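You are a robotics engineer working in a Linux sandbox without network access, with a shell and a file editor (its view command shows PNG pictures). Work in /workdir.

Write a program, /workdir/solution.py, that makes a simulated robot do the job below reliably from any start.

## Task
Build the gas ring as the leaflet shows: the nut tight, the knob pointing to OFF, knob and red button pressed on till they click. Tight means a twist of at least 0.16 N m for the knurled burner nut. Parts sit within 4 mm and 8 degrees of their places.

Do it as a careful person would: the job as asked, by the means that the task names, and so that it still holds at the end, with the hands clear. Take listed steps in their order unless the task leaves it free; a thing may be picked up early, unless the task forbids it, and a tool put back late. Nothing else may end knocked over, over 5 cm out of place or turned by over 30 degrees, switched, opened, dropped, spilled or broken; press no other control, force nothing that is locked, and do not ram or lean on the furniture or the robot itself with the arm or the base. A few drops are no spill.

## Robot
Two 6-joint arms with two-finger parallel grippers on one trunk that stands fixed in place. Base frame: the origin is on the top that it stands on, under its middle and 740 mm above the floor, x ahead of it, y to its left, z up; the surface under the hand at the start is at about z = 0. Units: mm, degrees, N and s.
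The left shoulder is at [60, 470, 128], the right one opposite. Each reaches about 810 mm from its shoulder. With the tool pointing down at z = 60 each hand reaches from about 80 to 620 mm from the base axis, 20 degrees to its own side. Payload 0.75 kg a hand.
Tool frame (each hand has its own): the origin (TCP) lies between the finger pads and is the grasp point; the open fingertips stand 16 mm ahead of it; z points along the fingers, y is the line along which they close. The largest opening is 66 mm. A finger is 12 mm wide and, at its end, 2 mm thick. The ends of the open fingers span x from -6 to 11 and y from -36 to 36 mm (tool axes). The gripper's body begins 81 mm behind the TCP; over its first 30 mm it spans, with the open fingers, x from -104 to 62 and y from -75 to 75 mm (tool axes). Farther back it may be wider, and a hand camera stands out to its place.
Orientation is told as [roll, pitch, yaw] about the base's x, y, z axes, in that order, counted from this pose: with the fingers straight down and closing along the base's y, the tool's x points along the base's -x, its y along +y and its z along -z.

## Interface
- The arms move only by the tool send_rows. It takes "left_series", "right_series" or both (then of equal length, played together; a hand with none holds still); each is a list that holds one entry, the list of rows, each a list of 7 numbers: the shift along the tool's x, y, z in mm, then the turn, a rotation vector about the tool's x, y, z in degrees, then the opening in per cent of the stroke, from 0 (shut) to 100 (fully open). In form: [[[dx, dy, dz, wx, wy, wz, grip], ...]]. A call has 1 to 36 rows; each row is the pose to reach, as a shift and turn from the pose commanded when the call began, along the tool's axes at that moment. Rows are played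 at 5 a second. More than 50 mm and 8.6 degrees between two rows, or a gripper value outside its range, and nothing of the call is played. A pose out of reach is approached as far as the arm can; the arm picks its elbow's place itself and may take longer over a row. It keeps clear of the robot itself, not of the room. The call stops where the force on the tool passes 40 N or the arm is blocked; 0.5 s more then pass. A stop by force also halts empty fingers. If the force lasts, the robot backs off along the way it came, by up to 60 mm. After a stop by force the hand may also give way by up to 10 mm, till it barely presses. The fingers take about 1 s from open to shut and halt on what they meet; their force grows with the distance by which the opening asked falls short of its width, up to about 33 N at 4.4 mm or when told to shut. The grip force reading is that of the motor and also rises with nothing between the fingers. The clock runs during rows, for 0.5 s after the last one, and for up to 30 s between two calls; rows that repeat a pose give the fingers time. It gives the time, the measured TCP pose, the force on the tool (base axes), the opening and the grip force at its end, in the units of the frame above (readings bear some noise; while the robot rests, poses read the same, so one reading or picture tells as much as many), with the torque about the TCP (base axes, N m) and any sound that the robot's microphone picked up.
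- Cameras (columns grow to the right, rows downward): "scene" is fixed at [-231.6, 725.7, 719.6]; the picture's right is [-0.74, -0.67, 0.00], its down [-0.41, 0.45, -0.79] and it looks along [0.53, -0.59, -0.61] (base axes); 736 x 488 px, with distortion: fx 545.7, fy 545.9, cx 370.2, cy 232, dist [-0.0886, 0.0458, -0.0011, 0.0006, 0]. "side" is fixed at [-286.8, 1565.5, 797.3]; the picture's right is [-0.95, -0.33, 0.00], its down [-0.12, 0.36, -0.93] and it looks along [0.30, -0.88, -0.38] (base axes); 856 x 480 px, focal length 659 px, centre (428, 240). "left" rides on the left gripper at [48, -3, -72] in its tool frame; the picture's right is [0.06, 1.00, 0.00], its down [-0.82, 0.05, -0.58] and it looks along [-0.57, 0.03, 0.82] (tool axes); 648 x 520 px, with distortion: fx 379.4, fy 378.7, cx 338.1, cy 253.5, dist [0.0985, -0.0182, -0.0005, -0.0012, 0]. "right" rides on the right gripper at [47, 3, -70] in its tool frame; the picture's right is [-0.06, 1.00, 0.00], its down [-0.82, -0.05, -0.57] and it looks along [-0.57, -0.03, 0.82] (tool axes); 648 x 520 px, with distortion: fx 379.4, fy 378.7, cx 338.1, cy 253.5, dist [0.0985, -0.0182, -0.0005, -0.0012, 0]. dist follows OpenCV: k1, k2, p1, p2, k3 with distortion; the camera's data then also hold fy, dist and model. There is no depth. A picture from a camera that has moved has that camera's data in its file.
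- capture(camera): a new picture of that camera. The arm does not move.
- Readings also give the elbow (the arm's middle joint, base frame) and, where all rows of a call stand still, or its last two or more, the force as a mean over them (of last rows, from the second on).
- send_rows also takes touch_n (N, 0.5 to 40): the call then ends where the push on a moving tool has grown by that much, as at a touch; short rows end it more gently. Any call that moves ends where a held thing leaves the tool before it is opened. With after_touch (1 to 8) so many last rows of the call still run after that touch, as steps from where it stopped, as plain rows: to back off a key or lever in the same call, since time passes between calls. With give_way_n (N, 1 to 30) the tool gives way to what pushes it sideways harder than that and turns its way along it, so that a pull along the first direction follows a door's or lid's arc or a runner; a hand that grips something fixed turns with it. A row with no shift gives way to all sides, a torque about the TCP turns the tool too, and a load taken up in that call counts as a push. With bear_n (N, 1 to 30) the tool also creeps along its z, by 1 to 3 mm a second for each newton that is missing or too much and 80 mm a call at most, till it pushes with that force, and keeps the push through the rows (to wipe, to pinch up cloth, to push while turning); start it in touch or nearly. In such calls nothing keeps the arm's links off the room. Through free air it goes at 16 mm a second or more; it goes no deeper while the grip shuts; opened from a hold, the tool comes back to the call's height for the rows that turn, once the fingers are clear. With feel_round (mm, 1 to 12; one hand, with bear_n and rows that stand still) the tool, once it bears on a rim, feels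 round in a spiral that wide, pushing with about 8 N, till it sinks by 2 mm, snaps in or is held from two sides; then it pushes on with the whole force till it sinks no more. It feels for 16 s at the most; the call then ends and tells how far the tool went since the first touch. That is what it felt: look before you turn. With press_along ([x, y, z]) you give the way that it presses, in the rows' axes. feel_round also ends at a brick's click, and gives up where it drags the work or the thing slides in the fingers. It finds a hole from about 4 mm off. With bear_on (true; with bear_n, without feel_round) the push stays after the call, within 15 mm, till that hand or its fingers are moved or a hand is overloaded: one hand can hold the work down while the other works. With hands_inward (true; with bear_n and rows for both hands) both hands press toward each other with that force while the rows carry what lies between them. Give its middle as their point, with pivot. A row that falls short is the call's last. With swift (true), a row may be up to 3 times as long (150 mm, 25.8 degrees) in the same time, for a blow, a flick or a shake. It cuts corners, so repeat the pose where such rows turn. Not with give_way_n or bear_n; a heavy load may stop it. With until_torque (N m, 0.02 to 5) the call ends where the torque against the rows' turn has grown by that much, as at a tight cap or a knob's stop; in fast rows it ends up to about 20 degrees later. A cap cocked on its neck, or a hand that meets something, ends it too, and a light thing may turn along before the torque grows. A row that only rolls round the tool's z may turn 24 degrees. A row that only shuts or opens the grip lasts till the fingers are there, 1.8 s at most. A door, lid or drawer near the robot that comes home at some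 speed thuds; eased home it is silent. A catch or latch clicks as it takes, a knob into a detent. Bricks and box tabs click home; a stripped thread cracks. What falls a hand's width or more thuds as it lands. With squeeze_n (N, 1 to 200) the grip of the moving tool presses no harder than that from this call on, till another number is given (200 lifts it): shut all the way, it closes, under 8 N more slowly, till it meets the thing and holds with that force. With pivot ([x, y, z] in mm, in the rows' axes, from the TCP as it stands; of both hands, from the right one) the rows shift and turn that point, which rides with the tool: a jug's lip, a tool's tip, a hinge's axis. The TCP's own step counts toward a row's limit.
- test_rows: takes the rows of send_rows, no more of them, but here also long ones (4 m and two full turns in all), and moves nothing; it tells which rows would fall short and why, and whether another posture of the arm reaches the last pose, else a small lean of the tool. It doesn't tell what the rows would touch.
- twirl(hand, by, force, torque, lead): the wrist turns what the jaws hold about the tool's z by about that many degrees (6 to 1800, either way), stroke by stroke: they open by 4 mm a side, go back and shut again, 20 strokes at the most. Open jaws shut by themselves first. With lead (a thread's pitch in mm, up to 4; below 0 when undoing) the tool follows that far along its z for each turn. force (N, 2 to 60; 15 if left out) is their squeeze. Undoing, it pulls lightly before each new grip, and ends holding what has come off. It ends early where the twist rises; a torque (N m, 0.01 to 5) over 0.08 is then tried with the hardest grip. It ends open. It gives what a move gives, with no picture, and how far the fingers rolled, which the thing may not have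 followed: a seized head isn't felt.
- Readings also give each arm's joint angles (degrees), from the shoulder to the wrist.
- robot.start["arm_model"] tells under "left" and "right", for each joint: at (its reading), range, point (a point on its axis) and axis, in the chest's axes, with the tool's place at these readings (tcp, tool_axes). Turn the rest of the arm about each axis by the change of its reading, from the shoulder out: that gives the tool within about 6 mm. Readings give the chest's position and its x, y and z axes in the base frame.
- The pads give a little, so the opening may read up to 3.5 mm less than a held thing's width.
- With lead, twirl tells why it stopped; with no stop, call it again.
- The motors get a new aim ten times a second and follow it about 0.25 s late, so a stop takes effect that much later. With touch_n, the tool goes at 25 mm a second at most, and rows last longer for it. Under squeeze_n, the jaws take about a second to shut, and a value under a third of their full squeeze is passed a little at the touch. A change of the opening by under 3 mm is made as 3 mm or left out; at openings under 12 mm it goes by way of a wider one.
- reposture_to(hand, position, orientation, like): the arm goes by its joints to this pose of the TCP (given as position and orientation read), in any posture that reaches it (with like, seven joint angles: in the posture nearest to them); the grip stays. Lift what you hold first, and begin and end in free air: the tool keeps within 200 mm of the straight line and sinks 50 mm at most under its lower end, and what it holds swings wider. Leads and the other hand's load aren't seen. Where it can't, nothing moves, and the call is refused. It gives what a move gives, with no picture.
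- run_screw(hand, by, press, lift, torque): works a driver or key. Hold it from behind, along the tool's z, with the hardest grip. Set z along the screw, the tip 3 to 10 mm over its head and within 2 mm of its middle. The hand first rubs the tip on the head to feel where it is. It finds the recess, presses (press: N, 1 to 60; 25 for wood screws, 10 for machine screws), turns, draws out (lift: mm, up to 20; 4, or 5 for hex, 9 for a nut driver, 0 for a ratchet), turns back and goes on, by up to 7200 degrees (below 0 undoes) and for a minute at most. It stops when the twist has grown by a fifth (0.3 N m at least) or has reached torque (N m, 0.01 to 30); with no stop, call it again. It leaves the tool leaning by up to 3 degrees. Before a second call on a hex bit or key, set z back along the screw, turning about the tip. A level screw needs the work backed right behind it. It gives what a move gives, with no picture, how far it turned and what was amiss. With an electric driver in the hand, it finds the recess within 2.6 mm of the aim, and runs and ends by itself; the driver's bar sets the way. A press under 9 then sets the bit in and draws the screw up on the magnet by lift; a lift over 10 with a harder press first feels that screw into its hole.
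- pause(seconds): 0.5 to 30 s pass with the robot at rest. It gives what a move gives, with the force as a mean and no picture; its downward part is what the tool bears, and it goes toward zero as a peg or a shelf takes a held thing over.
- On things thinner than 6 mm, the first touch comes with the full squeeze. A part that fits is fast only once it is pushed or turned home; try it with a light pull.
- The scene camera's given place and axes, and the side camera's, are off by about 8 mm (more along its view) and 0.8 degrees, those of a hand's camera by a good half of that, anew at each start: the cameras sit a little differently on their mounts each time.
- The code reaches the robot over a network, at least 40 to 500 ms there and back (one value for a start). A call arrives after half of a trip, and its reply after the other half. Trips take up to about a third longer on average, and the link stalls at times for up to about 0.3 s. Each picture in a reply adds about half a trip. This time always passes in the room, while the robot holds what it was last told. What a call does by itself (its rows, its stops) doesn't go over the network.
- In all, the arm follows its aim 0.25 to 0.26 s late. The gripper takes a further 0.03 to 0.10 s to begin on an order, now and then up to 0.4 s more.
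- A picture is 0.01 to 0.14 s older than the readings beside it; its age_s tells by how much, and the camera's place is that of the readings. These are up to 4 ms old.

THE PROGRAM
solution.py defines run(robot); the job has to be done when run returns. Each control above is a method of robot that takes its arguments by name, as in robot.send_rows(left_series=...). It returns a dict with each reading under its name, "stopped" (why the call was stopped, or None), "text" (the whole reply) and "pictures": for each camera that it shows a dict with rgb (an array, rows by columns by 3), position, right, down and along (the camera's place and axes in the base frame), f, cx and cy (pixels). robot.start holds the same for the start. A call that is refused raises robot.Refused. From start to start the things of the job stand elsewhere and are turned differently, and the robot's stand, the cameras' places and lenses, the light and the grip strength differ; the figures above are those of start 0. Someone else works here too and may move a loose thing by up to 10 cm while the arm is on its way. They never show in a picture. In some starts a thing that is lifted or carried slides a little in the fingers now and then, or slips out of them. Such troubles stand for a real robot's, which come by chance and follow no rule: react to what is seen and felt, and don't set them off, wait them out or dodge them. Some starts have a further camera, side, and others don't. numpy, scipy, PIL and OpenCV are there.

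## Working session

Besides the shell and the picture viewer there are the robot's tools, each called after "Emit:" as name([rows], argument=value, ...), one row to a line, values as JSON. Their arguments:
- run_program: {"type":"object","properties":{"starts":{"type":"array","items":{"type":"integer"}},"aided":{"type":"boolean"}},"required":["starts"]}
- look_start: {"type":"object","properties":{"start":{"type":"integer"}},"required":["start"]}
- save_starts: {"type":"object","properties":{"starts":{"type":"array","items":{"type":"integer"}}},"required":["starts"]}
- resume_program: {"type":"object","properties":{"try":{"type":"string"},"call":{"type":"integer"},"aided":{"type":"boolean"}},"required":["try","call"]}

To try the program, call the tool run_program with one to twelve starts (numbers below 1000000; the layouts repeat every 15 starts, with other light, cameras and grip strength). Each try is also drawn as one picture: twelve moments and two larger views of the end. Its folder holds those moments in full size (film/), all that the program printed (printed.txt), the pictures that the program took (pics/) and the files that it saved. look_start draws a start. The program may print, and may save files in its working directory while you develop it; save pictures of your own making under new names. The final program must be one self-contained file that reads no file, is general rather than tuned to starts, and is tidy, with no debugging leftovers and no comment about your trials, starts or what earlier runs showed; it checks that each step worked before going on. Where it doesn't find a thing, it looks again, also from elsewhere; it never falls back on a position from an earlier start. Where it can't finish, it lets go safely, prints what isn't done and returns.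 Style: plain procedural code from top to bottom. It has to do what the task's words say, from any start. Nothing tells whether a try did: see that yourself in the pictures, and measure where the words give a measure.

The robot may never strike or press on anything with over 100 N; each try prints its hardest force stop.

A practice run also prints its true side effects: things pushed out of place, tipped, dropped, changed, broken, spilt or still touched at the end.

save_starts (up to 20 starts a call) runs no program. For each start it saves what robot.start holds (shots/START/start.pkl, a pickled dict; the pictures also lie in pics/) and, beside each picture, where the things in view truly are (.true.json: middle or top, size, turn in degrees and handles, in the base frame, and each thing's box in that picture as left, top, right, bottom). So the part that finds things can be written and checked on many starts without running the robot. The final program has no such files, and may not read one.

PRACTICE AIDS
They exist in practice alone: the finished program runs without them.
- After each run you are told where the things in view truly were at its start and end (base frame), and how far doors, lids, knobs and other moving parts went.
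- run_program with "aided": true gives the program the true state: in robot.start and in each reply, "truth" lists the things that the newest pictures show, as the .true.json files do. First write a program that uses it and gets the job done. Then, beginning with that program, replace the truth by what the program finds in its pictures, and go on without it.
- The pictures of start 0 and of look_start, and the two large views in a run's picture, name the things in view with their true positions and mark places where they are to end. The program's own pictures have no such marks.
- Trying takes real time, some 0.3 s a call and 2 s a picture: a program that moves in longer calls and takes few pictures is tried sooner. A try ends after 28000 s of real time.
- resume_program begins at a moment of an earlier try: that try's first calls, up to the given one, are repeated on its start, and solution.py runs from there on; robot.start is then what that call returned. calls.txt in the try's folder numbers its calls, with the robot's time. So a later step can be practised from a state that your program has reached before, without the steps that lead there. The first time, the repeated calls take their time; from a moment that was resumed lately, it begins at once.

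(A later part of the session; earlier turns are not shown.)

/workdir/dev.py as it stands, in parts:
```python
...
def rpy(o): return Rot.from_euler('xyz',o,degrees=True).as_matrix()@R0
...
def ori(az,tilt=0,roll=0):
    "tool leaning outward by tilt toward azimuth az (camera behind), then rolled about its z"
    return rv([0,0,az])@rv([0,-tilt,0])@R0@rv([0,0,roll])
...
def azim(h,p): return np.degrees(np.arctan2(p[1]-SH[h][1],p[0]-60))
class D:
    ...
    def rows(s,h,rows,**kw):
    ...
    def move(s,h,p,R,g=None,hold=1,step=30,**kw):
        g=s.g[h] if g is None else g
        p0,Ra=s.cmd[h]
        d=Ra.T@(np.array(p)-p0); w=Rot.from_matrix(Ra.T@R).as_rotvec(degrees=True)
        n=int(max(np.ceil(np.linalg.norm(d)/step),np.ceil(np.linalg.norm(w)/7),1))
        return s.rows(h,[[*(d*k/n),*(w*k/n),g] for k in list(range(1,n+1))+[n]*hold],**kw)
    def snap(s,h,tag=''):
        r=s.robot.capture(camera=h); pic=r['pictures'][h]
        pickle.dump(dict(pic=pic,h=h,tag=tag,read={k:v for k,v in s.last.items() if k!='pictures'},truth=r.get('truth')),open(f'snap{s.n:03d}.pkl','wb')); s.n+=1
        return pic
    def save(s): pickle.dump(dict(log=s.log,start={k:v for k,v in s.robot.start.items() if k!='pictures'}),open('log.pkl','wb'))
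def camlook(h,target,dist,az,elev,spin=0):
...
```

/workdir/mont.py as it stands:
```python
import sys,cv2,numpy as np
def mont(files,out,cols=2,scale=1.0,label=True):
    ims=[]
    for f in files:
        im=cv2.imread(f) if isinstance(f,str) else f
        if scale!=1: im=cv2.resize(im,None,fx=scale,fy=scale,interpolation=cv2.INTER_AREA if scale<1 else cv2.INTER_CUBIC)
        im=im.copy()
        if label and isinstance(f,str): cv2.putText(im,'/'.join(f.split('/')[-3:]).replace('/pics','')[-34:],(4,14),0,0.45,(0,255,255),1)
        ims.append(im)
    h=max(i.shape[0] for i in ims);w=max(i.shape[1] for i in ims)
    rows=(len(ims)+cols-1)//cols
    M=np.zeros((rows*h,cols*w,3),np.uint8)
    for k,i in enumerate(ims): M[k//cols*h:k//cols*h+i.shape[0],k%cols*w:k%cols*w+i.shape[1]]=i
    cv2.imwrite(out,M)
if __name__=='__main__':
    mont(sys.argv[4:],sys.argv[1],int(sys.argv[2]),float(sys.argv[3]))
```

```bash
cd /workdir; head -50 runs/004_start9/printed.txt | cut -c1-150; grep '!!' runs/004_start9/printed.txt | cut -c1-200 | head
```

```text
left [0. 0. 0.] err [ 0.9 -1.9 -5.2] [0.6 0.4 0. ] [53.2, 2.0, 0.0, 90.6, -0.1, 78.1, 0.1] [4.3, -5.5, 2.6] 2.4
left [1. 0. 0.] err [ 0.3 -1.8 -5.2] [0.6 0.4 0. ] [53.2, 2.0, 0.0, 90.6, 0.0, 78.1, 0.0] [2.6, -4.0, 1.6] 3.4
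left [2. 0. 0.] err [-0.3 -1.4 -5.1] [0.6 0.4 0. ] [53.1, 2.0, 0.0, 90.6, 0.0, 78.1, -0.1] [3.4, -3.9, 2.1] 4.4
left [4. 0. 0.] err [-0.8 -0.3 -5.2] [0.6 0.4 0. ] [52.7, 2.0, 0.0, 90.6, 0.0, 78.1, -0.4] [0.7, -2.0, -0.7] 5.4
left [6. 0. 0.] err [-1.4  0.7 -5. ] [0.5 0.4 0. ] [52.5, 2.0, 0.0, 90.6, 0.1, 78.1, -0.7] [-0.3, 0.7, -3.3] 6.4
left [8. 0. 0.] err [-1.5  1.7 -4.5] [0.4 0.3 0. ] [52.2, 2.0, 0.0, 90.5, 0.1, 78.1, -1.0] [-1.0, 0.9, -2.4] 7.3
left [10.  0.  0.] err [-1.7  1.9 -3.1] [0.2 0.2 0. ] [51.9, 2.0, 0.0, 90.2, 0.2, 78.1, -1.3] [-0.9, 2.0, -3.4] 8.3
left [12.  0.  0.] err [-2.4  1.5 -1.1] [-0. -0.  0.] [51.8, 2.0, 0.0, 89.9, 0.2, 78.1, -1.3] [-2.5, 2.5, -3.2] 9.3
left [10.  0.  0.] err [-0.4  1.5 -1.1] [-0. -0.  0.] [51.8, 2.0, 0.0, 89.9, 0.2, 78.1, -1.3] [-1.1, 2.9, -3.6] 10.3
left [8. 0. 0.] err [ 1.5  1.4 -1.1] [-0. -0.  0.] [51.8, 2.0, 0.0, 89.9, 0.2, 78.1, -1.3] [-0.5, 0.0, -1.0] 11.3
left [6. 0. 0.] err [ 1.5 -0.1 -1.2] [-0.1  0.1  0. ] [52.2, 2.0, 0.0, 89.9, 0.2, 78.1, -0.9] [1.9, -1.1, -0.1] 12.3
left [4. 0. 0.] err [ 1.7 -1.4 -1.4] [-0.1  0.1  0. ] [52.5, 2.0, 0.0, 89.9, 0.2, 78.1, -0.7] [3.8, -4.6, 1.3] 13.3
left [2. 0. 0.] err [ 1.2 -1.9 -3.2] [0.2 0.3 0.1] [52.8, 2.0, 0.0, 90.3, 0.2, 78.1, -0.3] [3.6, -3.4, 1.6] 14.2
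left [0. 0. 0.] err [ 1.8 -1.5 -4.6] [0.4 0.4 0.1] [53.0, 2.0, 0.0, 90.6, 0.2, 78.1, -0.1] [2.8, -4.3, 2.5] 15.2
left [-2.  0.  0.] err [ 1.3 -0.3 -4.1] [0.4 0.4 0.1] [53.2, 1.6, 0.0, 91.0, 0.1, 78.1, 0.1] [4.2, -4.0, 2.5] 16.2
left [-4.  0.  0.] err [ 1.2 -0.6 -4.4] [0.5 0.5 0.1] [53.5, 1.4, 0.0, 91.2, 0.1, 78.1, 0.4] [4.0, -4.9, 2.3] 17.2
left [0. 0. 0.] err [-1.5  0.  -4.6] [0.5 0.5 0. ] [53.3, 1.4, 0.0, 91.2, 0.1, 78.1, 0.1] [1.7, -2.0, 1.0] 18.2
left [0. 1. 0.] err [-1.  -0.6 -4.6] [0.5 0.5 0. ] [53.2, 1.4, 0.0, 91.2, 0.1, 78.1, 0.0] [1.5, -2.5, 0.2] 19.2
left [0. 2. 0.] err [-0.6 -1.3 -4.8] [0.6 0.4 0. ] [53.1, 1.4, 0.0, 91.2, 0.1, 78.1, -0.1] [2.3, -4.6, 1.2] 20.1
left [0. 4. 0.] err [ 0.4 -1.4 -4.9] [0.6 0.4 0. ] [52.8, 1.3, 0.0, 91.4, 0.1, 78.0, -0.3] [3.8, -4.8, 2.4] 21.1
left [0. 6. 0.] err [ 0.4 -1.2 -5. ] [0.6 0.4 0. ] [52.6, 1.0, 0.0, 91.9, 0.1, 77.9, -0.5] [3.9, -5.1, 2.4] 22.1
left [0. 8. 0.] err [ 0.4 -1.2 -4.8] [0.6 0.4 0. ] [52.4, 0.7, 0.0, 92.2, 0.1, 77.8, -0.7] [3.6, -5.6, 1.8] 23.1
left [ 0. 10.  0.] err [-0.2 -0.8 -5.3] [0.5 0.4 0. ] [52.3, 0.2, 0.0, 92.9, 0.1, 77.6, -0.9] [3.9, -5.1, 2.1] 24.1
left [ 0. 12.  0.] err [-0.3 -0.7 -6. ] [0.6 0.4 0. ] [52.1, -0.1, 0.0, 93.3, 0.2, 77.5, -1.1] [2.6, -4.4, 1.7] 25.1
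left [ 0. 10.  0.] err [-0.3  1.3 -6. ] [0.6 0.4 0. ] [52.1, -0.1, 0.0, 93.3, 0.2, 77.5, -1.1] [2.2, -2.6, -0.4] 26.1
left [0. 8. 0.] err [-0.3  3.1 -5.8] [0.6 0.4 0. ] [52.1, -0.1, 0.0, 93.3, 0.2, 77.5, -1.0] [-0.3, 1.2, -2.4] 27.1
left [0. 6. 0.] err [-0.7  3.  -3.4] [0.2 0.1 0. ] [52.3, -0.1, 0.0, 92.9, 0.2, 77.5, -0.8] [-0.5, 1.5, -3.0] 28.1
left [0. 4. 0.] err [-1.   2.4 -0.3] [-0.2 -0.   0. ] [52.6, -0.1, 0.0, 92.3, 0.2, 77.6, -0.5] [-1.5, 3.1, -2.3] 29.0
left [0. 2. 0.] err [-1.7  3.   1. ] [-0.4 -0.2  0. ] [52.8, -0.1, 0.0, 92.1, 0.2, 77.6, -0.3] [-2.5, 2.9, -2.6] 30.0
left [0. 0. 0.] err [-2.1  3.4  2.7] [-0.6 -0.3  0.1] [53.0, -0.1, 0.0, 91.8, 0.1, 77.6, -0.1] [-2.3, 4.2, -2.5] 31.0
left [ 0. -2.  0.] err [-1.9  3.4  3.3] [-0.7 -0.4  0.1] [53.1, 0.2, 0.0, 91.4, 0.1, 77.6, 0.0] [-2.0, 4.1, -2.7] 32.0
left [ 0. -4.  0.] err [-1.1  3.5  3.4] [-0.8 -0.5  0.1] [53.2, 0.5, 0.0, 91.0, 0.1, 77.6, 0.1] [-3.0, 4.5, -3.7] 33.0
left [0. 0. 0.] err [-0.8 -0.1  3.5] [-0.7 -0.4  0. ] [53.2, 0.5, 0.0, 91.0, 0.1, 77.7, 0.0] [0.0, -0.7, 0.0] 34.0
left [0. 0. 1.] err [-0.8 -0.1  2.5] [-0.7 -0.4  0. ] [53.2, 0.5, 0.0, 91.0, 0.1, 77.7, 0.0] [0.1, -0.1, 0.3] 35.0
left [0. 0. 2.] err [-1.   0.4  1.4] [-0.6 -0.3  0. ] [53.2, 0.5, 0.0, 91.0, 0.1, 77.9, 0.0] [-0.5, 0.2, -1.0] 35.9
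left [0. 0. 4.] err [-2.1  1.8 -0.6] [-0.2 -0.   0. ] [53.2, 0.5, 0.0, 90.9, 0.1, 78.4, 0.0] [-1.8, 2.3, -2.4] 36.9
left [0. 0. 6.] err [-2.5  2.2 -1.2] [-0.1  0.   0. ] [53.2, 0.5, 0.0, 90.7, 0.1, 78.8, 0.0] [-3.1, 3.3, -3.0] 37.9
left [0. 0. 8.] err [-2.3  2.2 -1.5] [-0.1  0.   0. ] [53.2, 0.5, 0.0, 90.3, 0.1, 79.2, 0.0] [-2.1, 1.8, -2.5] 38.9
left [ 0.  0. 10.] err [-2.   1.7 -1.9] [-0.1  0.   0. ] [53.2, 0.5, 0.0, 90.0, 0.1, 79.4, 0.0] [-1.5, 2.4, -2.0] 39.9
left [ 0.  0. 12.] err [-2.4  2.1 -2. ] [-0.1  0.1  0. ] [53.2, 0.5, 0.0, 89.6, 0.1, 79.9, 0.0] [-1.7, 3.7, -3.0] 40.9
left [ 0.  0. 10.] err [-2.4  2.   0. ] [-0.1  0.1  0. ] [53.2, 0.5, 0.0, 89.6, 0.1, 79.9, 0.0] [-2.3, 2.4, -0.7] 41.9
left [0. 0. 8.] err [-1.6  1.3  2.1] [-0.3 -0.1  0. ] [53.2, 0.5, 0.0, 89.6, 0.1, 79.6, 0.0] [0.4, 0.1, 0.4] 42.9
left [0. 0. 6.] err [-1.2  0.5  4.5] [-0.5 -0.3  0. ] [53.2, 0.5, 0.0, 89.6, 0.1, 79.3, 0.0] [1.1, -1.0, 2.4] 43.9
left [0. 0. 4.] err [-1.4  0.8  4.1] [-0.5 -0.2  0. ] [53.2, 0.5, 0.0, 90.1, 0.1, 78.9, 0.0] [2.4, -2.1, 3.1] 44.9
left [0. 0. 2.] err [-1.2  0.6  4.1] [-0.5 -0.3  0. ] [53.2, 0.5, 0.0, 90.4, 0.1, 78.5, 0.0] [1.6, -3.2, 2.3] 45.9
left [0. 0. 0.] err [-1.1  0.6  4.7] [-0.5 -0.3  0. ] [53.2, 0.5, 0.0, 90.7, 0.1, 78.2, 0.0] [1.1, -2.6, 1.8] 46.9
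left [ 0.  0. -2.] err [-1.3  0.8  3.9] [-0.5 -0.3  0. ] [53.2, 0.5, 0.0, 91.2, 0.1, 77.7, 0.0] [1.8, -1.7, 1.1] 47.9
left [ 0.  0. -4.] err [-1.1  0.3  4.9] [-0.6 -0.3  0. ] [53.2, 0.5, 0.0, 91.5, 0.1, 77.3, 0.0] [1.1, -1.3, 2.2] 48.9
left [0. 0. 0.] err [-1.8  1.3  0.5] [-0.4 -0.2  0. ] [53.2, 0.5, 0.0, 91.5, 0.1, 77.6, 0.0] [-1.3, 3.1, -1.1] 49.8
[298.1, 151.4, 220.9] [298.2, 151.3, 220.5]
   !! ['right hand out of reach, approached as far as the arm can: row 1 (row 1: the arm is stretched; short by 7.0 mm and 1.0 degrees)']
```

```bash
cd /workdir; cat > kin.py <<'E'
import numpy as np
from scipy.spatial.transform import Rotation as Rot
R0=np.diag([-1.,1,-1])
def rv(v): return Rot.from_rotvec(v,degrees=True).as_matrix()
def Rx(a): return rv([a,0,0])
def Ry(a): return rv([0,a,0])
def Rz(a): return rv([0,0,a])
SH={'left':np.array([60,470,128.]),'right':np.array([60,-470,128.])}
LU=np.hypot(60,300); AU=np.degrees(np.arctan2(60,300)); LF=300.; LT=199.7
SG={'left':-1,'right':1}
def frames(h,q):
    s=SG[h]
    A=Rz(s*q[0]); B=A@Ry(q[1]); e=SH[h]+B@np.array([60,0,300.])
    C=B@Ry(q[2]); w=e+C@np.array([0,0,LF]); Dm=C@Rz(s*q[3]); E=Dm@Ry(q[4]); F=E@Rz(s*q[5])
    return A,B,C,Dm,E,F,e,w
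def fk(h,q):
    A,B,C,Dm,E,F,e,w=frames(h,q)
    return w+F[:,2]*LT,F
def ik(h,p,R):
    s=SG[h]
    w=np.array(p)-R[:,2]*LT-SH[h]
    az=np.degrees(np.arctan2(w[1],w[0])); r=np.hypot(w[0],w[1]); d=np.hypot(r,w[2])
    c=(d*d-LU*LU-LF*LF)/(2*LU*LF)
    if abs(c)>1: return None
    el=np.degrees(np.arccos(c))
    up=np.degrees(np.arctan2(r,w[2])-np.arctan2(LF*np.sin(np.radians(el)),LU+LF*c))
    q2=up-AU; q3=el+AU
    M=(Rz(az)@Ry(q2+q3)).T@R
    a,b,g=Rot.from_matrix(M).as_euler('ZYZ',degrees=True)
    return np.array([s*az,q2,q3,s*a,b,s*g])
def q6(r,h): return np.array(r[h+'_joint angles'])[[0,1,3,4,5,6]]
E
cat > t2.py <<'E'
import pickle
from kin import *
from dev import rpy
np.set_printoptions(precision=2,suppress=True,linewidth=200)
L=pickle.load(open('runs/004_start9/log.pkl','rb'))['log']
for h in('left','right'):
    E=[];X=[];prev=None;Q=[];QC=[]
    for l in L:
        if l['h']!=h: continue
        r=l['r']
        if 'out of reach' in r['text']: break
        q=q6(r,h); p,R=fk(h,q)
        qm=ik(h,r[h+'_position'],rpy(r[h+'_orientation']))
        E.append(np.r_[p-r[h+'_position'],qm-q]); Q.append(q); QC.append(ik(h,*l['cmd']))
    E=np.array(E);print(h,len(E),E.mean(0),E.std(0))
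    Q=np.array(Q);QC=np.array(QC); dq=np.diff(Q,axis=0); e=(Q-QC)[1:]
    for j in range(6):
        for nm,m in(('big+',dq[:,j]>3),('big-',dq[:,j]<-3),('sm+',(dq[:,j]>0.15)&(dq[:,j]<2)),('sm-',(dq[:,j]<-0.15)&(dq[:,j]>-2))):
            print(j,nm,m.sum(),'%.2f %.2f'%(e[m,j].mean(),e[m,j].std()),end=' | ')
        print()
E
python3 t2.py
```

```text
left 230 [ 0.21 -0.25  0.1  -0.   -0.09  0.12  0.   -0.06  0.04] [0.23 0.22 0.26 0.05 0.04 0.05 0.06 0.04 0.07]
0 big+ 26 -0.03 0.29 | 0 big- 29 0.01 0.45 | 0 sm+ 49 -0.28 0.25 | 0 sm- 57 0.04 0.31 | 
1 big+ 24 -1.05 0.19 | 1 big- 26 0.37 0.45 | 1 sm+ 26 -1.08 0.19 | 1 sm- 33 0.56 0.43 | 
2 big+ 30 -0.33 0.28 | 2 big- 30 0.61 0.27 | 2 sm+ 57 -0.26 0.21 | 2 sm- 40 0.65 0.28 | 
3 big+ 25 0.12 0.41 | 3 big- 26 0.15 0.47 | 3 sm+ 47 -0.05 0.50 | 3 sm- 57 0.24 0.42 | 
4 big+ 27 -0.26 0.25 | 4 big- 29 0.13 0.34 | 4 sm+ 51 -0.30 0.25 | 4 sm- 49 0.18 0.20 | 
5 big+ 33 -0.30 0.49 | 5 big- 41 0.12 0.53 | 5 sm+ 48 -0.16 0.29 | 5 sm- 56 0.09 0.36 | 
right 201 [ 0.19  0.27 -0.01  0.   -0.1   0.12 -0.01 -0.07  0.05] [0.21 0.21 0.28 0.04 0.04 0.06 0.05 0.05 0.06]
0 big+ 23 -0.00 0.21 | 0 big- 26 0.21 0.19 | 0 sm+ 52 -0.09 0.17 | 0 sm- 44 0.23 0.16 | 
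1 big+ 23 -0.30 0.33 | 1 big- 22 0.95 0.51 | 1 sm+ 35 -0.32 0.21 | 1 sm- 31 1.12 0.53 | 
2 big+ 29 -0.36 0.29 | 2 big- 32 0.30 0.50 | 2 sm+ 42 -0.46 0.19 | 2 sm- 43 0.34 0.20 | 
3 big+ 21 -0.24 0.32 | 3 big- 23 0.02 0.26 | 3 sm+ 37 -0.23 0.32 | 3 sm- 36 0.09 0.28 | 
4 big+ 33 -0.26 0.31 | 4 big- 32 0.15 0.30 | 4 sm+ 37 -0.19 0.21 | 4 sm- 33 0.16 0.25 | 
5 big+ 34 -0.10 0.31 | 5 big- 29 0.26 0.29 | 5 sm+ 41 -0.17 0.30 | 5 sm- 45 0.15 0.21 | 
```

```bash
cd /workdir; cat >> dev.py <<'E'
import kin
def reachable(h,p,R,m=6):
    q=kin.ik(h,p,R)
    return q is not None and q[2]>kin.AU+14 and -100<q[1]<66 and q[2]<172 and abs(q[3])<150 and 8<q[4]<122 and abs(q[5])<170
def jmove(d,h,p,R,g=None):
    "joint-space move"
    q0=kin.ik(h,*d.cmd[h]); q1=kin.ik(h,p,R); g=d.g[h] if g is None else g
    n=2
    while True:
        P=[kin.fk(h,q0+(q1-q0)*k/n) for k in range(n+1)]
        if all(np.linalg.norm(a[0]-b[0])<40 and Rot.from_matrix(a[1].T@b[1]).magnitude()<np.radians(8) for a,b in zip(P,P[1:])): break
        n+=1
    zmin=min(P[0][0][2],P[-1][0][2])
    P=[(np.r_[a[:2],max(a[2],zmin)],b) for a,b in P[1:]]; P.append(P[-1])
    while P:
        p0,Ra=d.cmd[h]
        r=d.rows(h,[[*(Ra.T@(a-p0)),*Rot.from_matrix(Ra.T@b).as_rotvec(degrees=True),g] for a,b in P[:18]]); P=P[18:]
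    return r
def view(d,h,target,dist,daz,elev,spin=0,tag='',zmin=115,g=100):
    p,R=camlook(h,target,dist,azim(h,target)+daz,elev,spin)
    low=min((p+R@np.array([0,y,16.]))[2] for y in(-36,36))
    low=min(low,min((p+R@np.array([x,y,-81.]))[2] for y in(-75,75) for x in (-104,75))-15)
    if not reachable(h,p,R) or low<zmin: print('skip',tag,p.round(),low); return False
    pc,Rc=d.cmd[h]
    if min(p[2],pc[2])<135 and np.linalg.norm(p-pc)>60:
        if pc[2]<150: d.move(h,[pc[0],pc[1],150],Rc,hold=0)
        up=np.r_[p[:2],max(p[2],150)]
        if reachable(h,up,R): jmove(d,h,up,R,g)
    jmove(d,h,p,R,g); d.snap(h,tag); return True
E
cat > solution.py <<'E'
import sys; sys.path.insert(0,'/workdir')
from dev import *
def run(robot):
    d=D(robot)
    jmove(d,'right',[300,-420,260],ori(0))
    h='left'
    for t,dist,daz,el in [([300,20,50],330,0,15),([300,20,50],300,30,20),([300,20,50],300,-30,25),([300,20,50],260,0,45),([300,20,50],280,50,40),([300,20,50],280,-50,40),([300,20,50],300,0,65),([300,60,50],250,70,20),([300,60,50],250,-70,20),([300,60,50],300,20,0)]:
        view(d,h,t,dist,daz,el,tag='stand')
    for daz,el in [(0,20),(0,50),(40,40),(-40,40)]:
        view(d,h,[330,20,80],150,daz,el,tag='post',zmin=105)
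    for daz,el,dist in [(0,10,165),(0,40,175),(-40,40,175),(40,30,175)]:
        view(d,h,[185,15,50],dist,daz,el,tag='box',zmin=100)
    for t in ([245,105,88],[415,105,88]):
        for daz,el in [(0,10),(0,45),(50,30)]:
            view(d,h,t,135,daz,el,tag='socket',zmin=105)
    for daz,el,dist in [(0,10,260),(0,40,220),(0,65,260),(50,50,170)]:
        view(d,h,[342,285,20],dist,daz,el,tag='ring',zmin=60)
    for t,tag in (([184,179,16],'nut'),([189,282,18],'button'),([185,389,21],'knob')):
        for daz,el,dist in [(0,5,135),(0,35,135),(40,45,150),(-40,40,150)]:
            view(d,h,t,dist,daz,el,tag=tag,zmin=45)
    d.move(h,[d.cmd[h][0][0],d.cmd[h][0][1],220],d.cmd[h][1])
    jmove(d,'left',[300,420,260],ori(0))
    h='right'
    for t,dist,daz,el in [([300,20,50],330,0,20),([300,20,50],300,30,30),([300,20,50],300,-30,30),([300,20,50],260,0,45),([300,20,50],280,50,40),([300,20,50],280,-50,40),([300,20,50],300,0,65),([300,-40,50],250,70,20),([300,-40,50],250,-70,20),([300,-40,50],300,20,0)]:
        view(d,h,t,dist,daz,el,tag='stand')
    for t,tag,zm in (([232,-175,18],'cross',55),([244,-259,25],'head',60),([388,-334,30],'support',70),([388,-218,30],'support',70)):
        for daz,el,dist in [(0,5,160),(0,35,155),(50,45,170),(-30,65,200)]:
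            view(d,h,t,dist,daz,el,tag=tag,zmin=zm)
    for t in ([250,-250,0],[300,-350,0]):
        view(d,h,t,330,0,10,tag='over')
    d.save()
E
```

```text
(no output)
```

Emit:
run_program(starts=[9], aided=true)

```text
start 9: the program ran to its end; ended at 182 s after 142 calls; force stops 0; side effects: none; picture: runs/005_start9/film.png
truly, at the start (base frame, mm): gas ring stand middle [302.0, 20.0, 48.0], turned -90.0 degrees; steel drip ring middle [342.0, 285.0, 21.0], turned -90.0 degrees; burner cross middle [232.0, -175.0, 18.0], turned -90.0 degrees; burner head middle [93.0, -345.0, 17.0], turned 146.0 degrees; burner head middle [147.0, -245.0, 17.0], turned -23.0 degrees; burner head middle [244.0, -259.0, 25.0], turned 172.0 degrees; burner head middle [458.0, -399.0, 17.0], turned -160.0 degrees; pan support middle [388.0, -160.0, 28.0], turned 0.0 degrees; pan support middle [388.0, -218.0, 29.0], turned 0.0 degrees; pan support middle [388.0, -276.0, 29.0], turned 0.0 degrees; pan support middle [388.0, -334.0, 29.0], turned 0.0 degrees; knurled burner nut middle [184.0, 179.0, 16.0], turned -166.0 degrees; gas knob middle [185.0, 389.0, 21.0], turned 96.0 degrees; igniter button middle [189.0, 282.0, 18.0], turned -90.0 degrees; green parts board middle [307.0, 20.0, 14.0], turned -90.0 degrees; gas ring leaflet middle [580.0, 20.0, 133.0], turned -90.0 degrees
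truly, at the end (base frame, mm): gas ring stand middle [302.0, 20.0, 48.0], turned -90.0 degrees; steel drip ring middle [342.0, 285.0, 21.0], turned -90.0 degrees; burner cross middle [232.0, -175.0, 18.0], turned -90.0 degrees; burner head middle [93.0, -345.0, 17.0], turned 146.0 degrees; burner head middle [147.0, -245.0, 17.0], turned -23.0 degrees; burner head middle [244.0, -259.0, 25.0], turned 172.0 degrees; burner head middle [458.0, -399.0, 17.0], turned -160.0 degrees; pan support middle [388.0, -160.0, 28.0], turned 0.0 degrees; pan support middle [388.0, -218.0, 29.0], turned 0.0 degrees; pan support middle [388.0, -276.0, 29.0], turned 0.0 degrees; pan support middle [388.0, -334.0, 29.0], turned 0.0 degrees; knurled burner nut middle [184.0, 179.0, 16.0], turned -166.0 degrees; gas knob middle [185.0, 389.0, 21.0], turned 96.0 degrees; igniter button middle [189.0, 282.0, 18.0], turned -90.0 degrees; green parts board middle [307.0, 20.0, 14.0], turned -90.0 degrees; gas ring leaflet middle [580.0, 20.0, 133.0], turned -90.0 degrees
skip stand [315.  -8. 296.] 280.68905540750956
skip stand [310.  14. 268.] 252.16407354801308
skip stand [300.  27. 268.] 252.08222582938407
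skip stand [366.   5. 250.] 237.27437794662916
skip post [340.   3. 148.] 132.36964333482706
skip box [194. -17. 128.] 113.72935319803936
skip socket [436.  84. 136.] 121.95296864879971
   !! ["left hand out of reach, approached as far as the arm can: row 6 (row 6: the arm would meet the robot's body; short by 3.0 mm and 6.0 degrees)"]
skip stand [305.  29. 298.] 282.1229595906503
skip stand [302.  -6. 266.] 250.46241035160938
skip stand [278.   6. 266.] 250.46241035160938
skip stand [314.  45. 250.] 237.27437794662916
```

```bash
cd /workdir; cat > sv.py <<'E'
import pickle,glob,cv2,sys,numpy as np
from mont import mont
def load(run):
    return [pickle.load(open(f,'rb')) for f in sorted(glob.glob(f'runs/{run}*/snap*.pkl'))]
def bgr(s,i=None):
    im=s['pic']['rgb'][...,::-1].copy()
    if i is not None: cv2.putText(im,f"{i} {s['tag']}",(4,510),0,0.7,(0,255,255),2)
    return im
if __name__=='__main__':
    S=load(sys.argv[1]); idx=eval(sys.argv[2]) ; print(len(S))
    mont([bgr(S[i],i) for i in idx if i<len(S)],'v/a.png',int(sys.argv[3]),float(sys.argv[4]))
E
python3 sv.py 005 'range(0,20)' 4 0.75
```

```text
57
```

View /workdir/v/a.png

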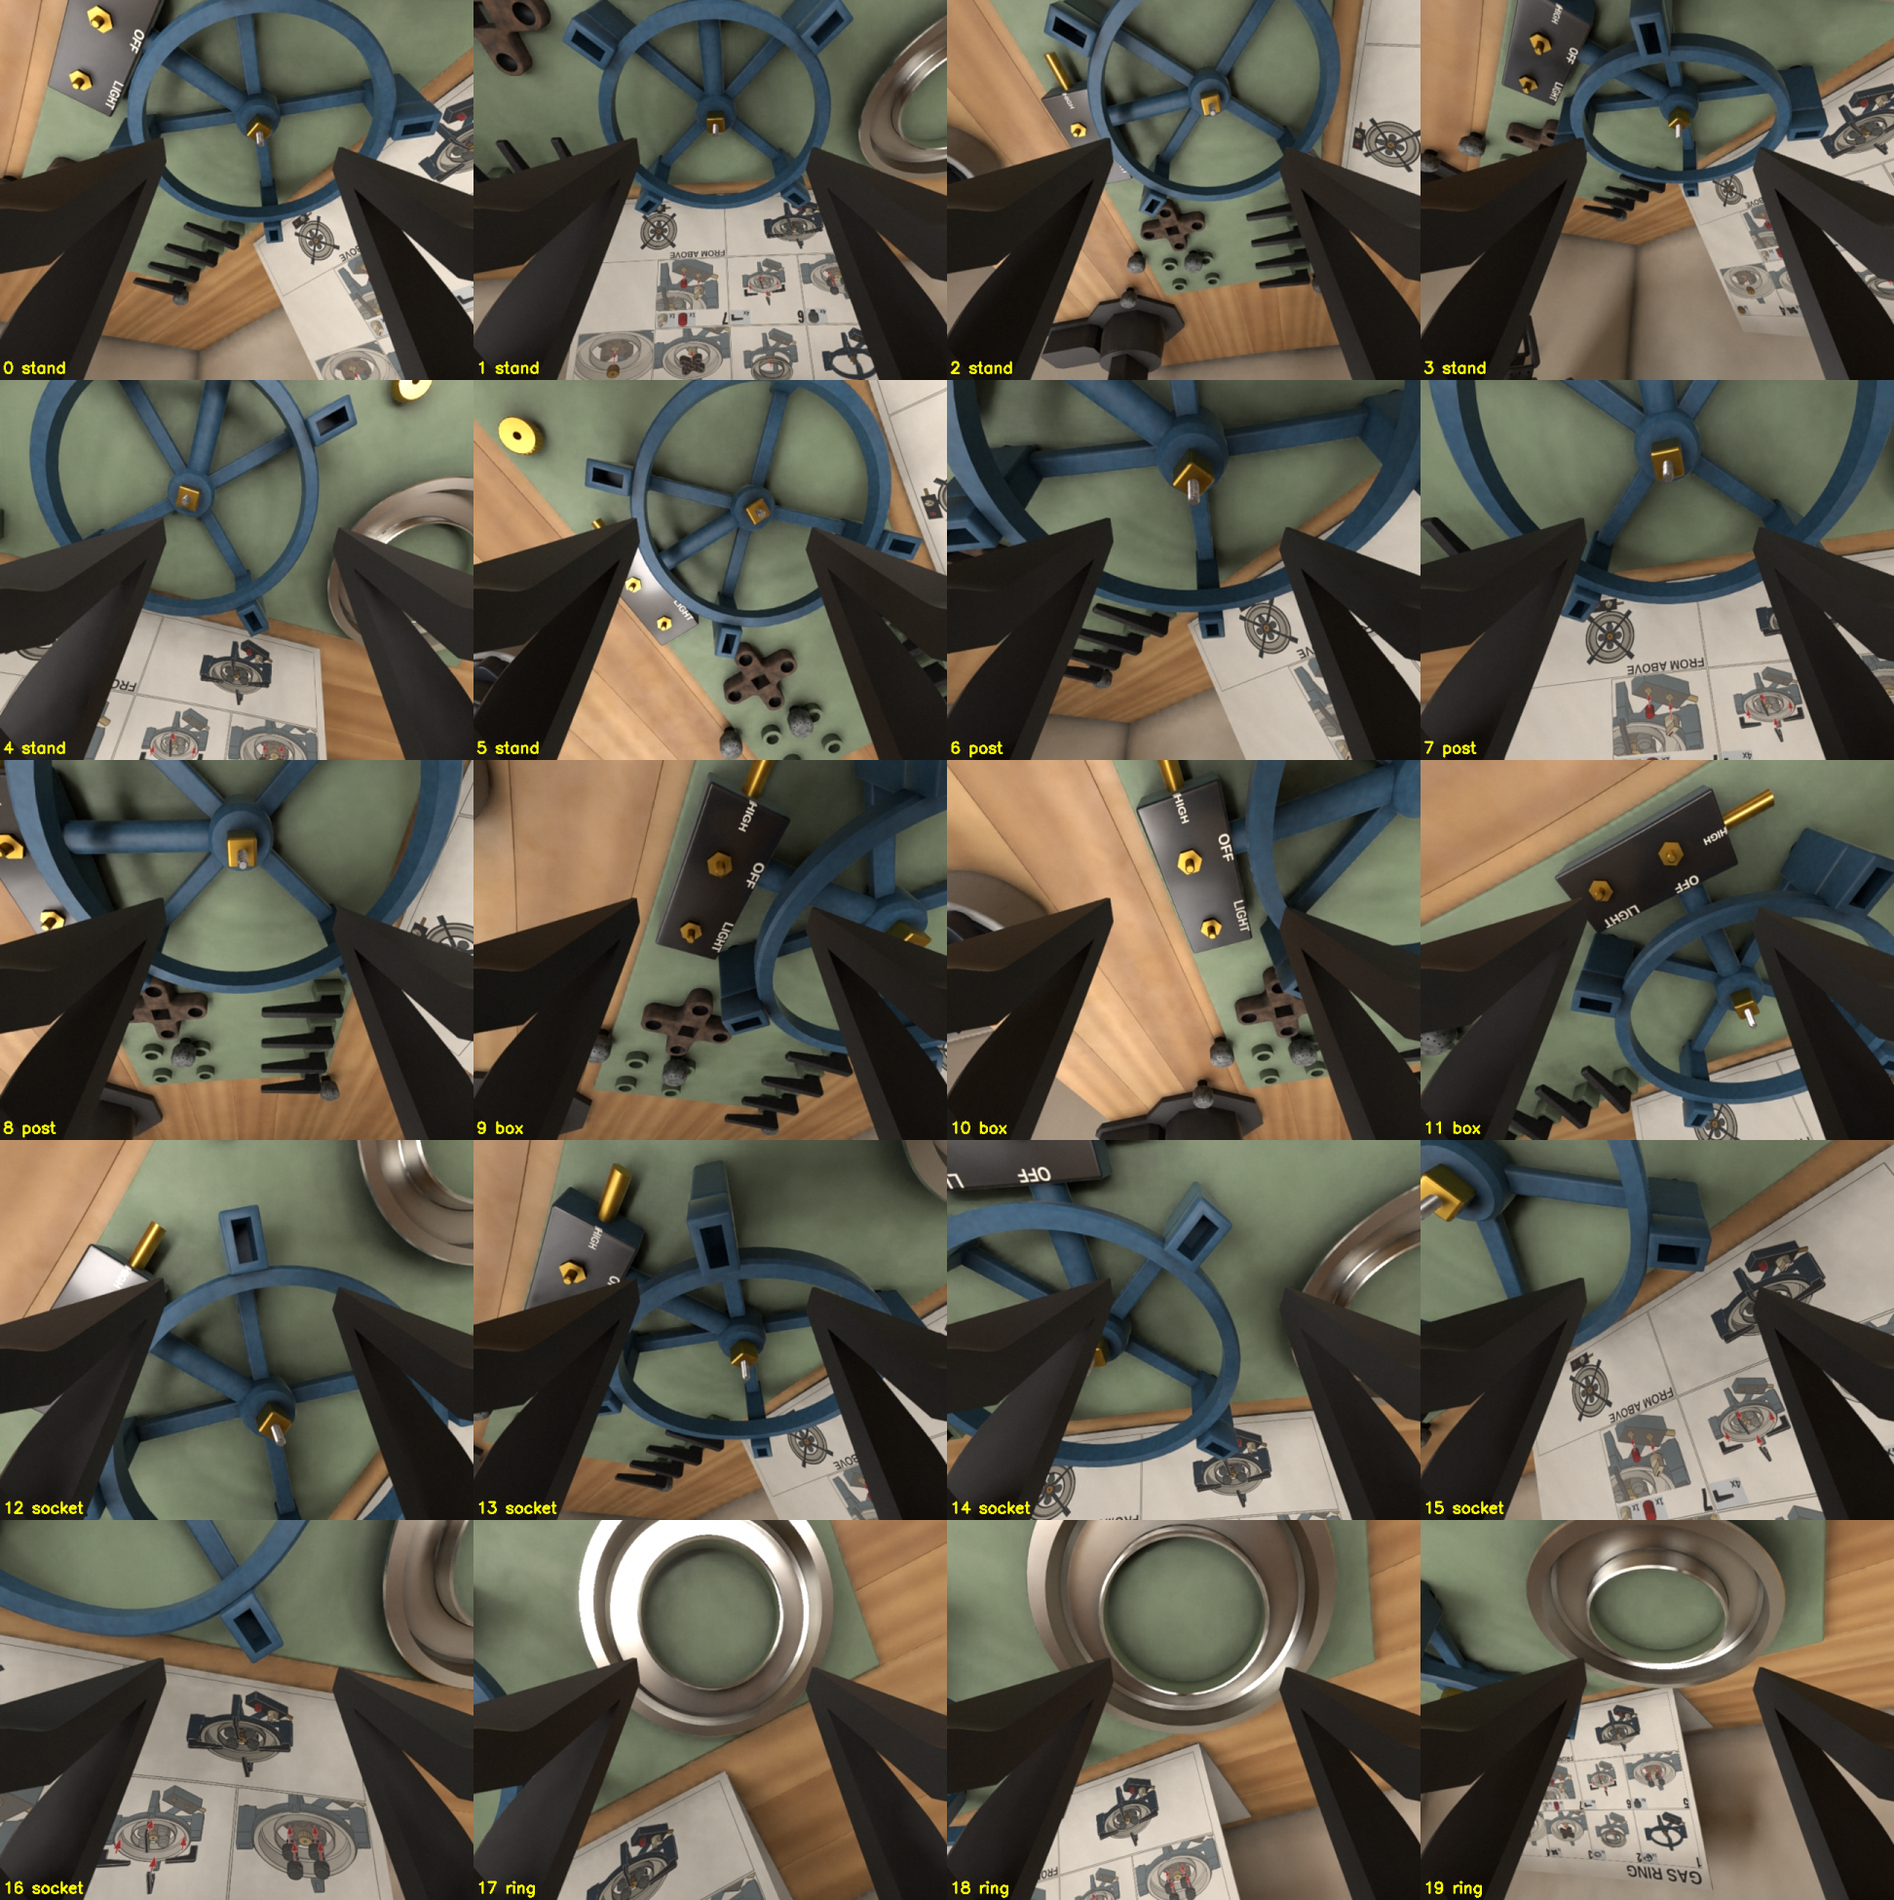

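```bash
cd /workdir; python3 -c "
from sv import *
S=load('005')
print([(i,s['tag']) for i,s in enumerate(S)][20:])
mont([bgr(S[i],i)[0:270,190:490] for i in list(range(21,33))]+[bgr(S[i],i)[0:270,190:490] for i in range(39,55)],'v/a.png',7,0.9)
"
```

```text
[(20, 'ring'), (21, 'nut'), (22, 'nut'), (23, 'nut'), (24, 'nut'), (25, 'button'), (26, 'button'), (27, 'button'), (28, 'button'), (29, 'knob'), (30, 'knob'), (31, 'knob'), (32, 'knob'), (33, 'stand'), (34, 'stand'), (35, 'stand'), (36, 'stand'), (37, 'stand'), (38, 'stand'), (39, 'cross'), (40, 'cross'), (41, 'cross'), (42, 'cross'), (43, 'head'), (44, 'head'), (45, 'head'), (46, 'head'), (47, 'support'), (48, 'support'), (49, 'support'), (50, 'support'), (51, 'support'), (52, 'support'), (53, 'support'), (54, 'support'), (55, 'over'), (56, 'over')]
```

View /workdir/v/a.png

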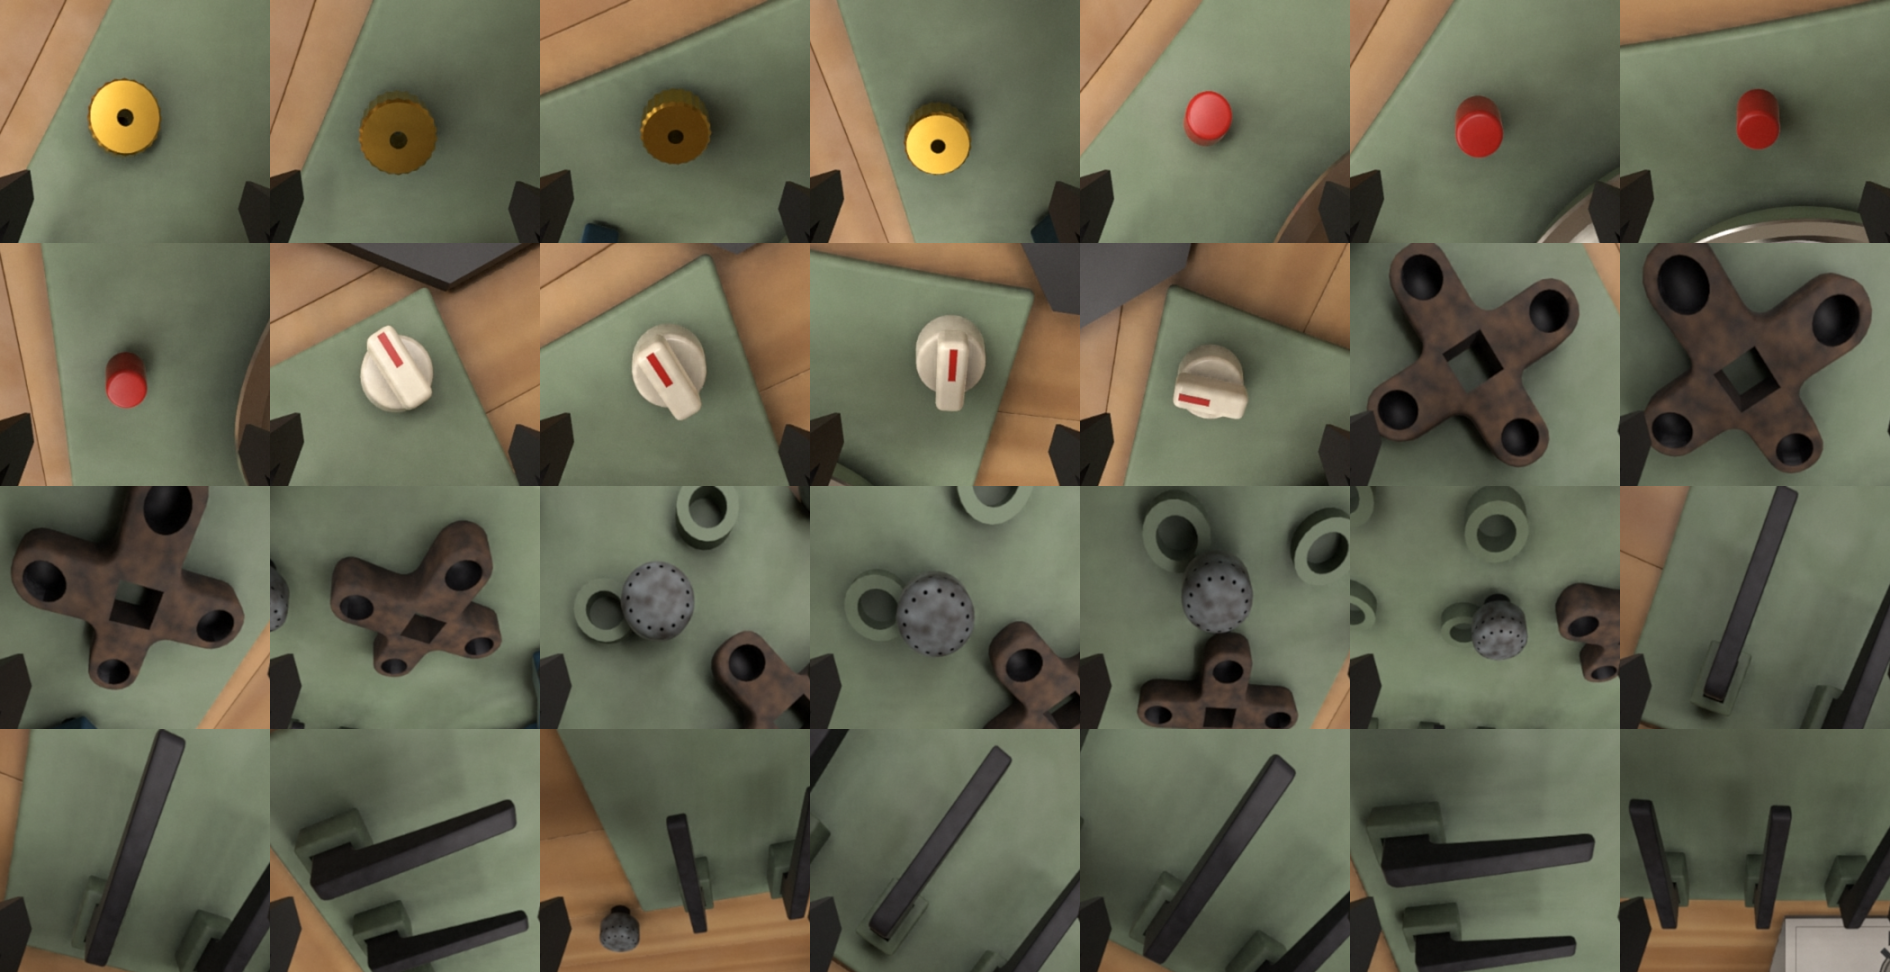

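```bash
cd /workdir; cat > eng.py <<'E'
import numpy as np, cv2
from scipy.spatial.transform import Rotation as Rot
def rv(v): return Rot.from_rotvec(v,degrees=True).as_matrix()
def pose(R=None,p=(0,0,0)):
    T=np.eye(4); T[:3,:3]=np.eye(3) if R is None else R; T[:3,3]=p; return T
def inv(T): return pose(T[:3,:3].T,-T[:3,:3].T@T[:3,3])
def apply(T,P): return np.asarray(P,float)@T[:3,:3].T+T[:3,3]
def campose(pic):
    U,_,V=np.linalg.svd(np.c_[pic['right'],pic['down'],pic['along']]); return pose(U@V,pic['position'])
def project(pic,P):
    z=np.maximum(P[...,2],1e-3); x=P[...,0]/z; y=P[...,1]/z
    k1,k2,p1,p2=pic.get('dist',[0]*5)[:4]; r=np.minimum(x*x+y*y,2.5); g=1+k1*r+k2*r*r
    return np.stack([pic['f']*(x*g+2*p1*x*y+p2*(r+2*x*x))+pic['cx'],pic.get('fy',pic['f'])*(y*g+p1*(r+2*y*y)+2*p2*x*y)+pic['cy']],-1)
def rays(pic,uv):
    K=np.array([[pic['f'],0,pic['cx']],[0,pic.get('fy',pic['f']),pic['cy']],[0,0,1]])
    xy=cv2.undistortPoints(np.array(uv,float).reshape(-1,1,2),K,np.array(pic.get('dist',[0]*5),float)).reshape(-1,2)
    return np.c_[xy,np.ones(len(xy))]
# ---- meshes: a solid is a stack of closed loops with the same number of points (counter-clockwise; outer wall upward, inner wall downward)
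def circle(r,n=32,c=(0,0)):
    a=np.arange(n)*2*np.pi/n; return np.c_[c[0]+r*np.cos(a),c[1]+r*np.sin(a)]
def rect(x0,x1,y0,y1): return np.array([[x0,y0],[x1,y0],[x1,y1],[x0,y1]],float)
def loft(loops,T=None,marks=None):
    V=np.concatenate([np.c_[l,np.full(len(l),z)] for l,z in loops]); n=len(loops[0][0])
    i=np.arange(n); j=(i+1)%n
    F=np.concatenate([np.c_[k*n+i,k*n+j,k*n+n+j,k*n+n+i] for k in range(len(loops)-1)])
    return (V if T is None else apply(T,V)),F
def lathe(profile,n=32,T=None): return loft([(circle(max(r,1e-3),n),z) for r,z in profile],T)
def prism(poly,z0,z1,T=None):
    c=poly.mean(0)+(poly-poly.mean(0))*1e-4
    return loft([(c,z0),(poly,z0),(poly,z1),(c,z1)],T)
def model(solids,crease=35):
    V=[];F=[];G=[];o=0
    for g,(v,f) in enumerate(solids): V.append(v);F.append(f+o);G+= [g]*len(f);o+=len(v)
    V=np.concatenate(V);F=np.concatenate(F)
    N=np.cross(V[F[:,2]]-V[F[:,0]],V[F[:,3]]-V[F[:,1]]); N/=np.linalg.norm(N,axis=1,keepdims=True)+1e-12
    d={}
    for k,f in enumerate(F):
        for a,b in zip(f,np.roll(f,-1)): d.setdefault((min(a,b),max(a,b)),[]).append(k)
    E=np.array([(a,b,fs[0],fs[-1]) for (a,b),fs in d.items() if np.linalg.norm(V[a]-V[b])>0.05])
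    dot=(N[E[:,2]]*N[E[:,3]]).sum(1)
    keep=(dot<0.99999)|(E[:,2]==E[:,3]); E=E[keep];dot=dot[keep]
    return dict(V=V,F=F,N=N,E=E,sharp=(dot<np.cos(np.radians(crease)))|(E[:,2]==E[:,3]),G=np.array(G))
def hidden(m,M,P,margin=0.6):
    "which camera-frame points lie behind model m placed by M (model to camera)"
    V=apply(M,m['V']);N=m['N']@M[:3,:3].T;Q=V[m['F']];d=(Q[:,0]*N).sum(1)
    k=(d<0)&(Q[:,:,2].min(1)>5);Q=Q[k];N=N[k];d=d[k]
    u=P/np.linalg.norm(P,axis=1,keepdims=True); out=np.ones((len(P),len(Q)),bool)
    for a in range(4): out&=u@np.cross(Q[:,a],Q[:,(a+1)%4]).T<=1e-9
    i,j=np.nonzero(out); t=d[j]/np.minimum((u[i]*N[j]).sum(1),-1e-9)
    h=np.zeros(len(P),bool); h[i[t<np.linalg.norm(P[i],axis=1)-margin]]=True
    return h
def outline(m,M,pic,step=5,others=()):
    "visible edge samples: edge index, fraction"
    V=apply(M,m['V']);N=m['N']@M[:3,:3].T;front=(V[m['F'][:,0]]*N).sum(1)<0
    E=m['E'];f1,f2=front[E[:,2]],front[E[:,3]]
    k=np.nonzero(((f1!=f2)|(m['sharp']&f1))&(V[E[:,0],2]>15)&(V[E[:,1],2]>15))[0]
    L=np.minimum(np.linalg.norm(project(pic,V[E[k,0]])-project(pic,V[E[k,1]]),axis=1),900)
    c=np.r_[0,np.cumsum(L)];s=np.arange(step/2,c[-1],step);j=np.searchsorted(c,s)-1
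    e=k[j];t=(s-c[j])/L[j]
    P=V[E[e,0]]*(1-t[:,None])+V[E[e,1]]*t[:,None];uv=project(pic,P);H,W=pic['rgb'].shape[:2]
    ok=(uv>3).all(1)&(uv[:,0]<W-4)&(uv[:,1]<H-4)&(np.hypot(P[:,0],P[:,1])<1.3*P[:,2])
    e,t,P=e[ok],t[ok],P[ok]
    ok=~hidden(m,M,P)
    for m2,M2 in others: ok&=~hidden(m2,M2,P)
    return e[ok],t[ok],(f1!=f2)[e[ok]]
def points(m,e,t):
    A=m['V'][m['E'][e,0]];B=m['V'][m['E'][e,1]];D=B-A
    return A+D*t[:,None],D/np.linalg.norm(D,axis=1,keepdims=True)
def normals(pic,M,P,D):
    u=project(pic,apply(M,P));g=project(pic,apply(M,P+0.1*D))-u;g/=np.linalg.norm(g,axis=1,keepdims=True)+1e-9
    return u,np.c_[-g[:,1],g[:,0]]
def profiles(img,u,n,L):
    s=np.arange(-L-1,L+1.01,0.5);acc=0
    for o in(-1.5,0,1.5):
        X=(u[:,None]+n[:,None]*s[None,:,None]+o*np.c_[n[:,1],-n[:,0]][:,None]).astype(np.float32)
        acc=acc+cv2.remap(img,X[...,0],X[...,1],cv2.INTER_LINEAR,borderMode=cv2.BORDER_REPLICATE)
    acc=acc.reshape(len(u),len(s),-1)/3
    return s[2:-2],np.linalg.norm(acc[:,4:]+acc[:,3:-1]-acc[:,1:-3]-acc[:,:-4],axis=2)/2
def snap(img,u,n,L,floor=4):
    s,g=profiles(img,u,n,L)
    pk=np.zeros_like(g,bool);pk[:,1:-1]=(g[:,1:-1]>=g[:,:-2])&(g[:,1:-1]>g[:,2:])&(g[:,1:-1]>floor)
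    sc=np.where(pk,np.sqrt(g)*np.exp(-0.5*(s/(0.7*L))**2),0);j=np.clip(sc.argmax(1),1,len(s)-2);i=np.arange(len(u))
    a,b,c=g[i,j-1],g[i,j],g[i,j+1]
    return s[j]+0.25*(a-c)/np.minimum(a-2*b+c,-1e-6)*(sc.max(1)>0),np.where(sc.max(1)>0,b,0)
def draw(im,m,M,pic,s=1,org=(0,0),col=(0,255,255),step=2,others=()):
    e,t,sil=outline(m,M,pic,step,others)
    if len(e)==0: return im
    u=project(pic,apply(M,points(m,e,t)[0]))
    for x,y in (u-org+0.5)*s-0.5: cv2.circle(im,(int(x*16),int(y*16)),6,col,-1,cv2.LINE_AA,4)
    return im
def crop(pic,x0,y0,w,h,s,gain=1):
    A=np.array([[s,0,(0.5-x0)*s-0.5],[0,s,(0.5-y0)*s-0.5]],float)
    im=cv2.warpAffine(np.ascontiguousarray(pic['rgb'][...,::-1]),A,(int(w*s),int(h*s)),flags=cv2.INTER_CUBIC)
    return im if gain==1 else (255*(im/255.)**(1/gain)).astype(np.uint8)
E
cat > t3.py <<'E'
from eng import *
from sv import *
S=load('005')
ims=[]
for i in(4,0,3,10):
    im=crop(S[i]['pic'],0,0,648,400,1.5,1.3)
    for x in range(0,648,50):
        for y in range(0,400,50): cv2.drawMarker(im,(int(x*1.5),int(y*1.5)),(0,0,255) if x%100 or y%100 else (0,255,255),0,5)
    ims.append(im)
mont(ims,'v/a.png',2)
E
python3 t3.py
```

```text
(no output)
```

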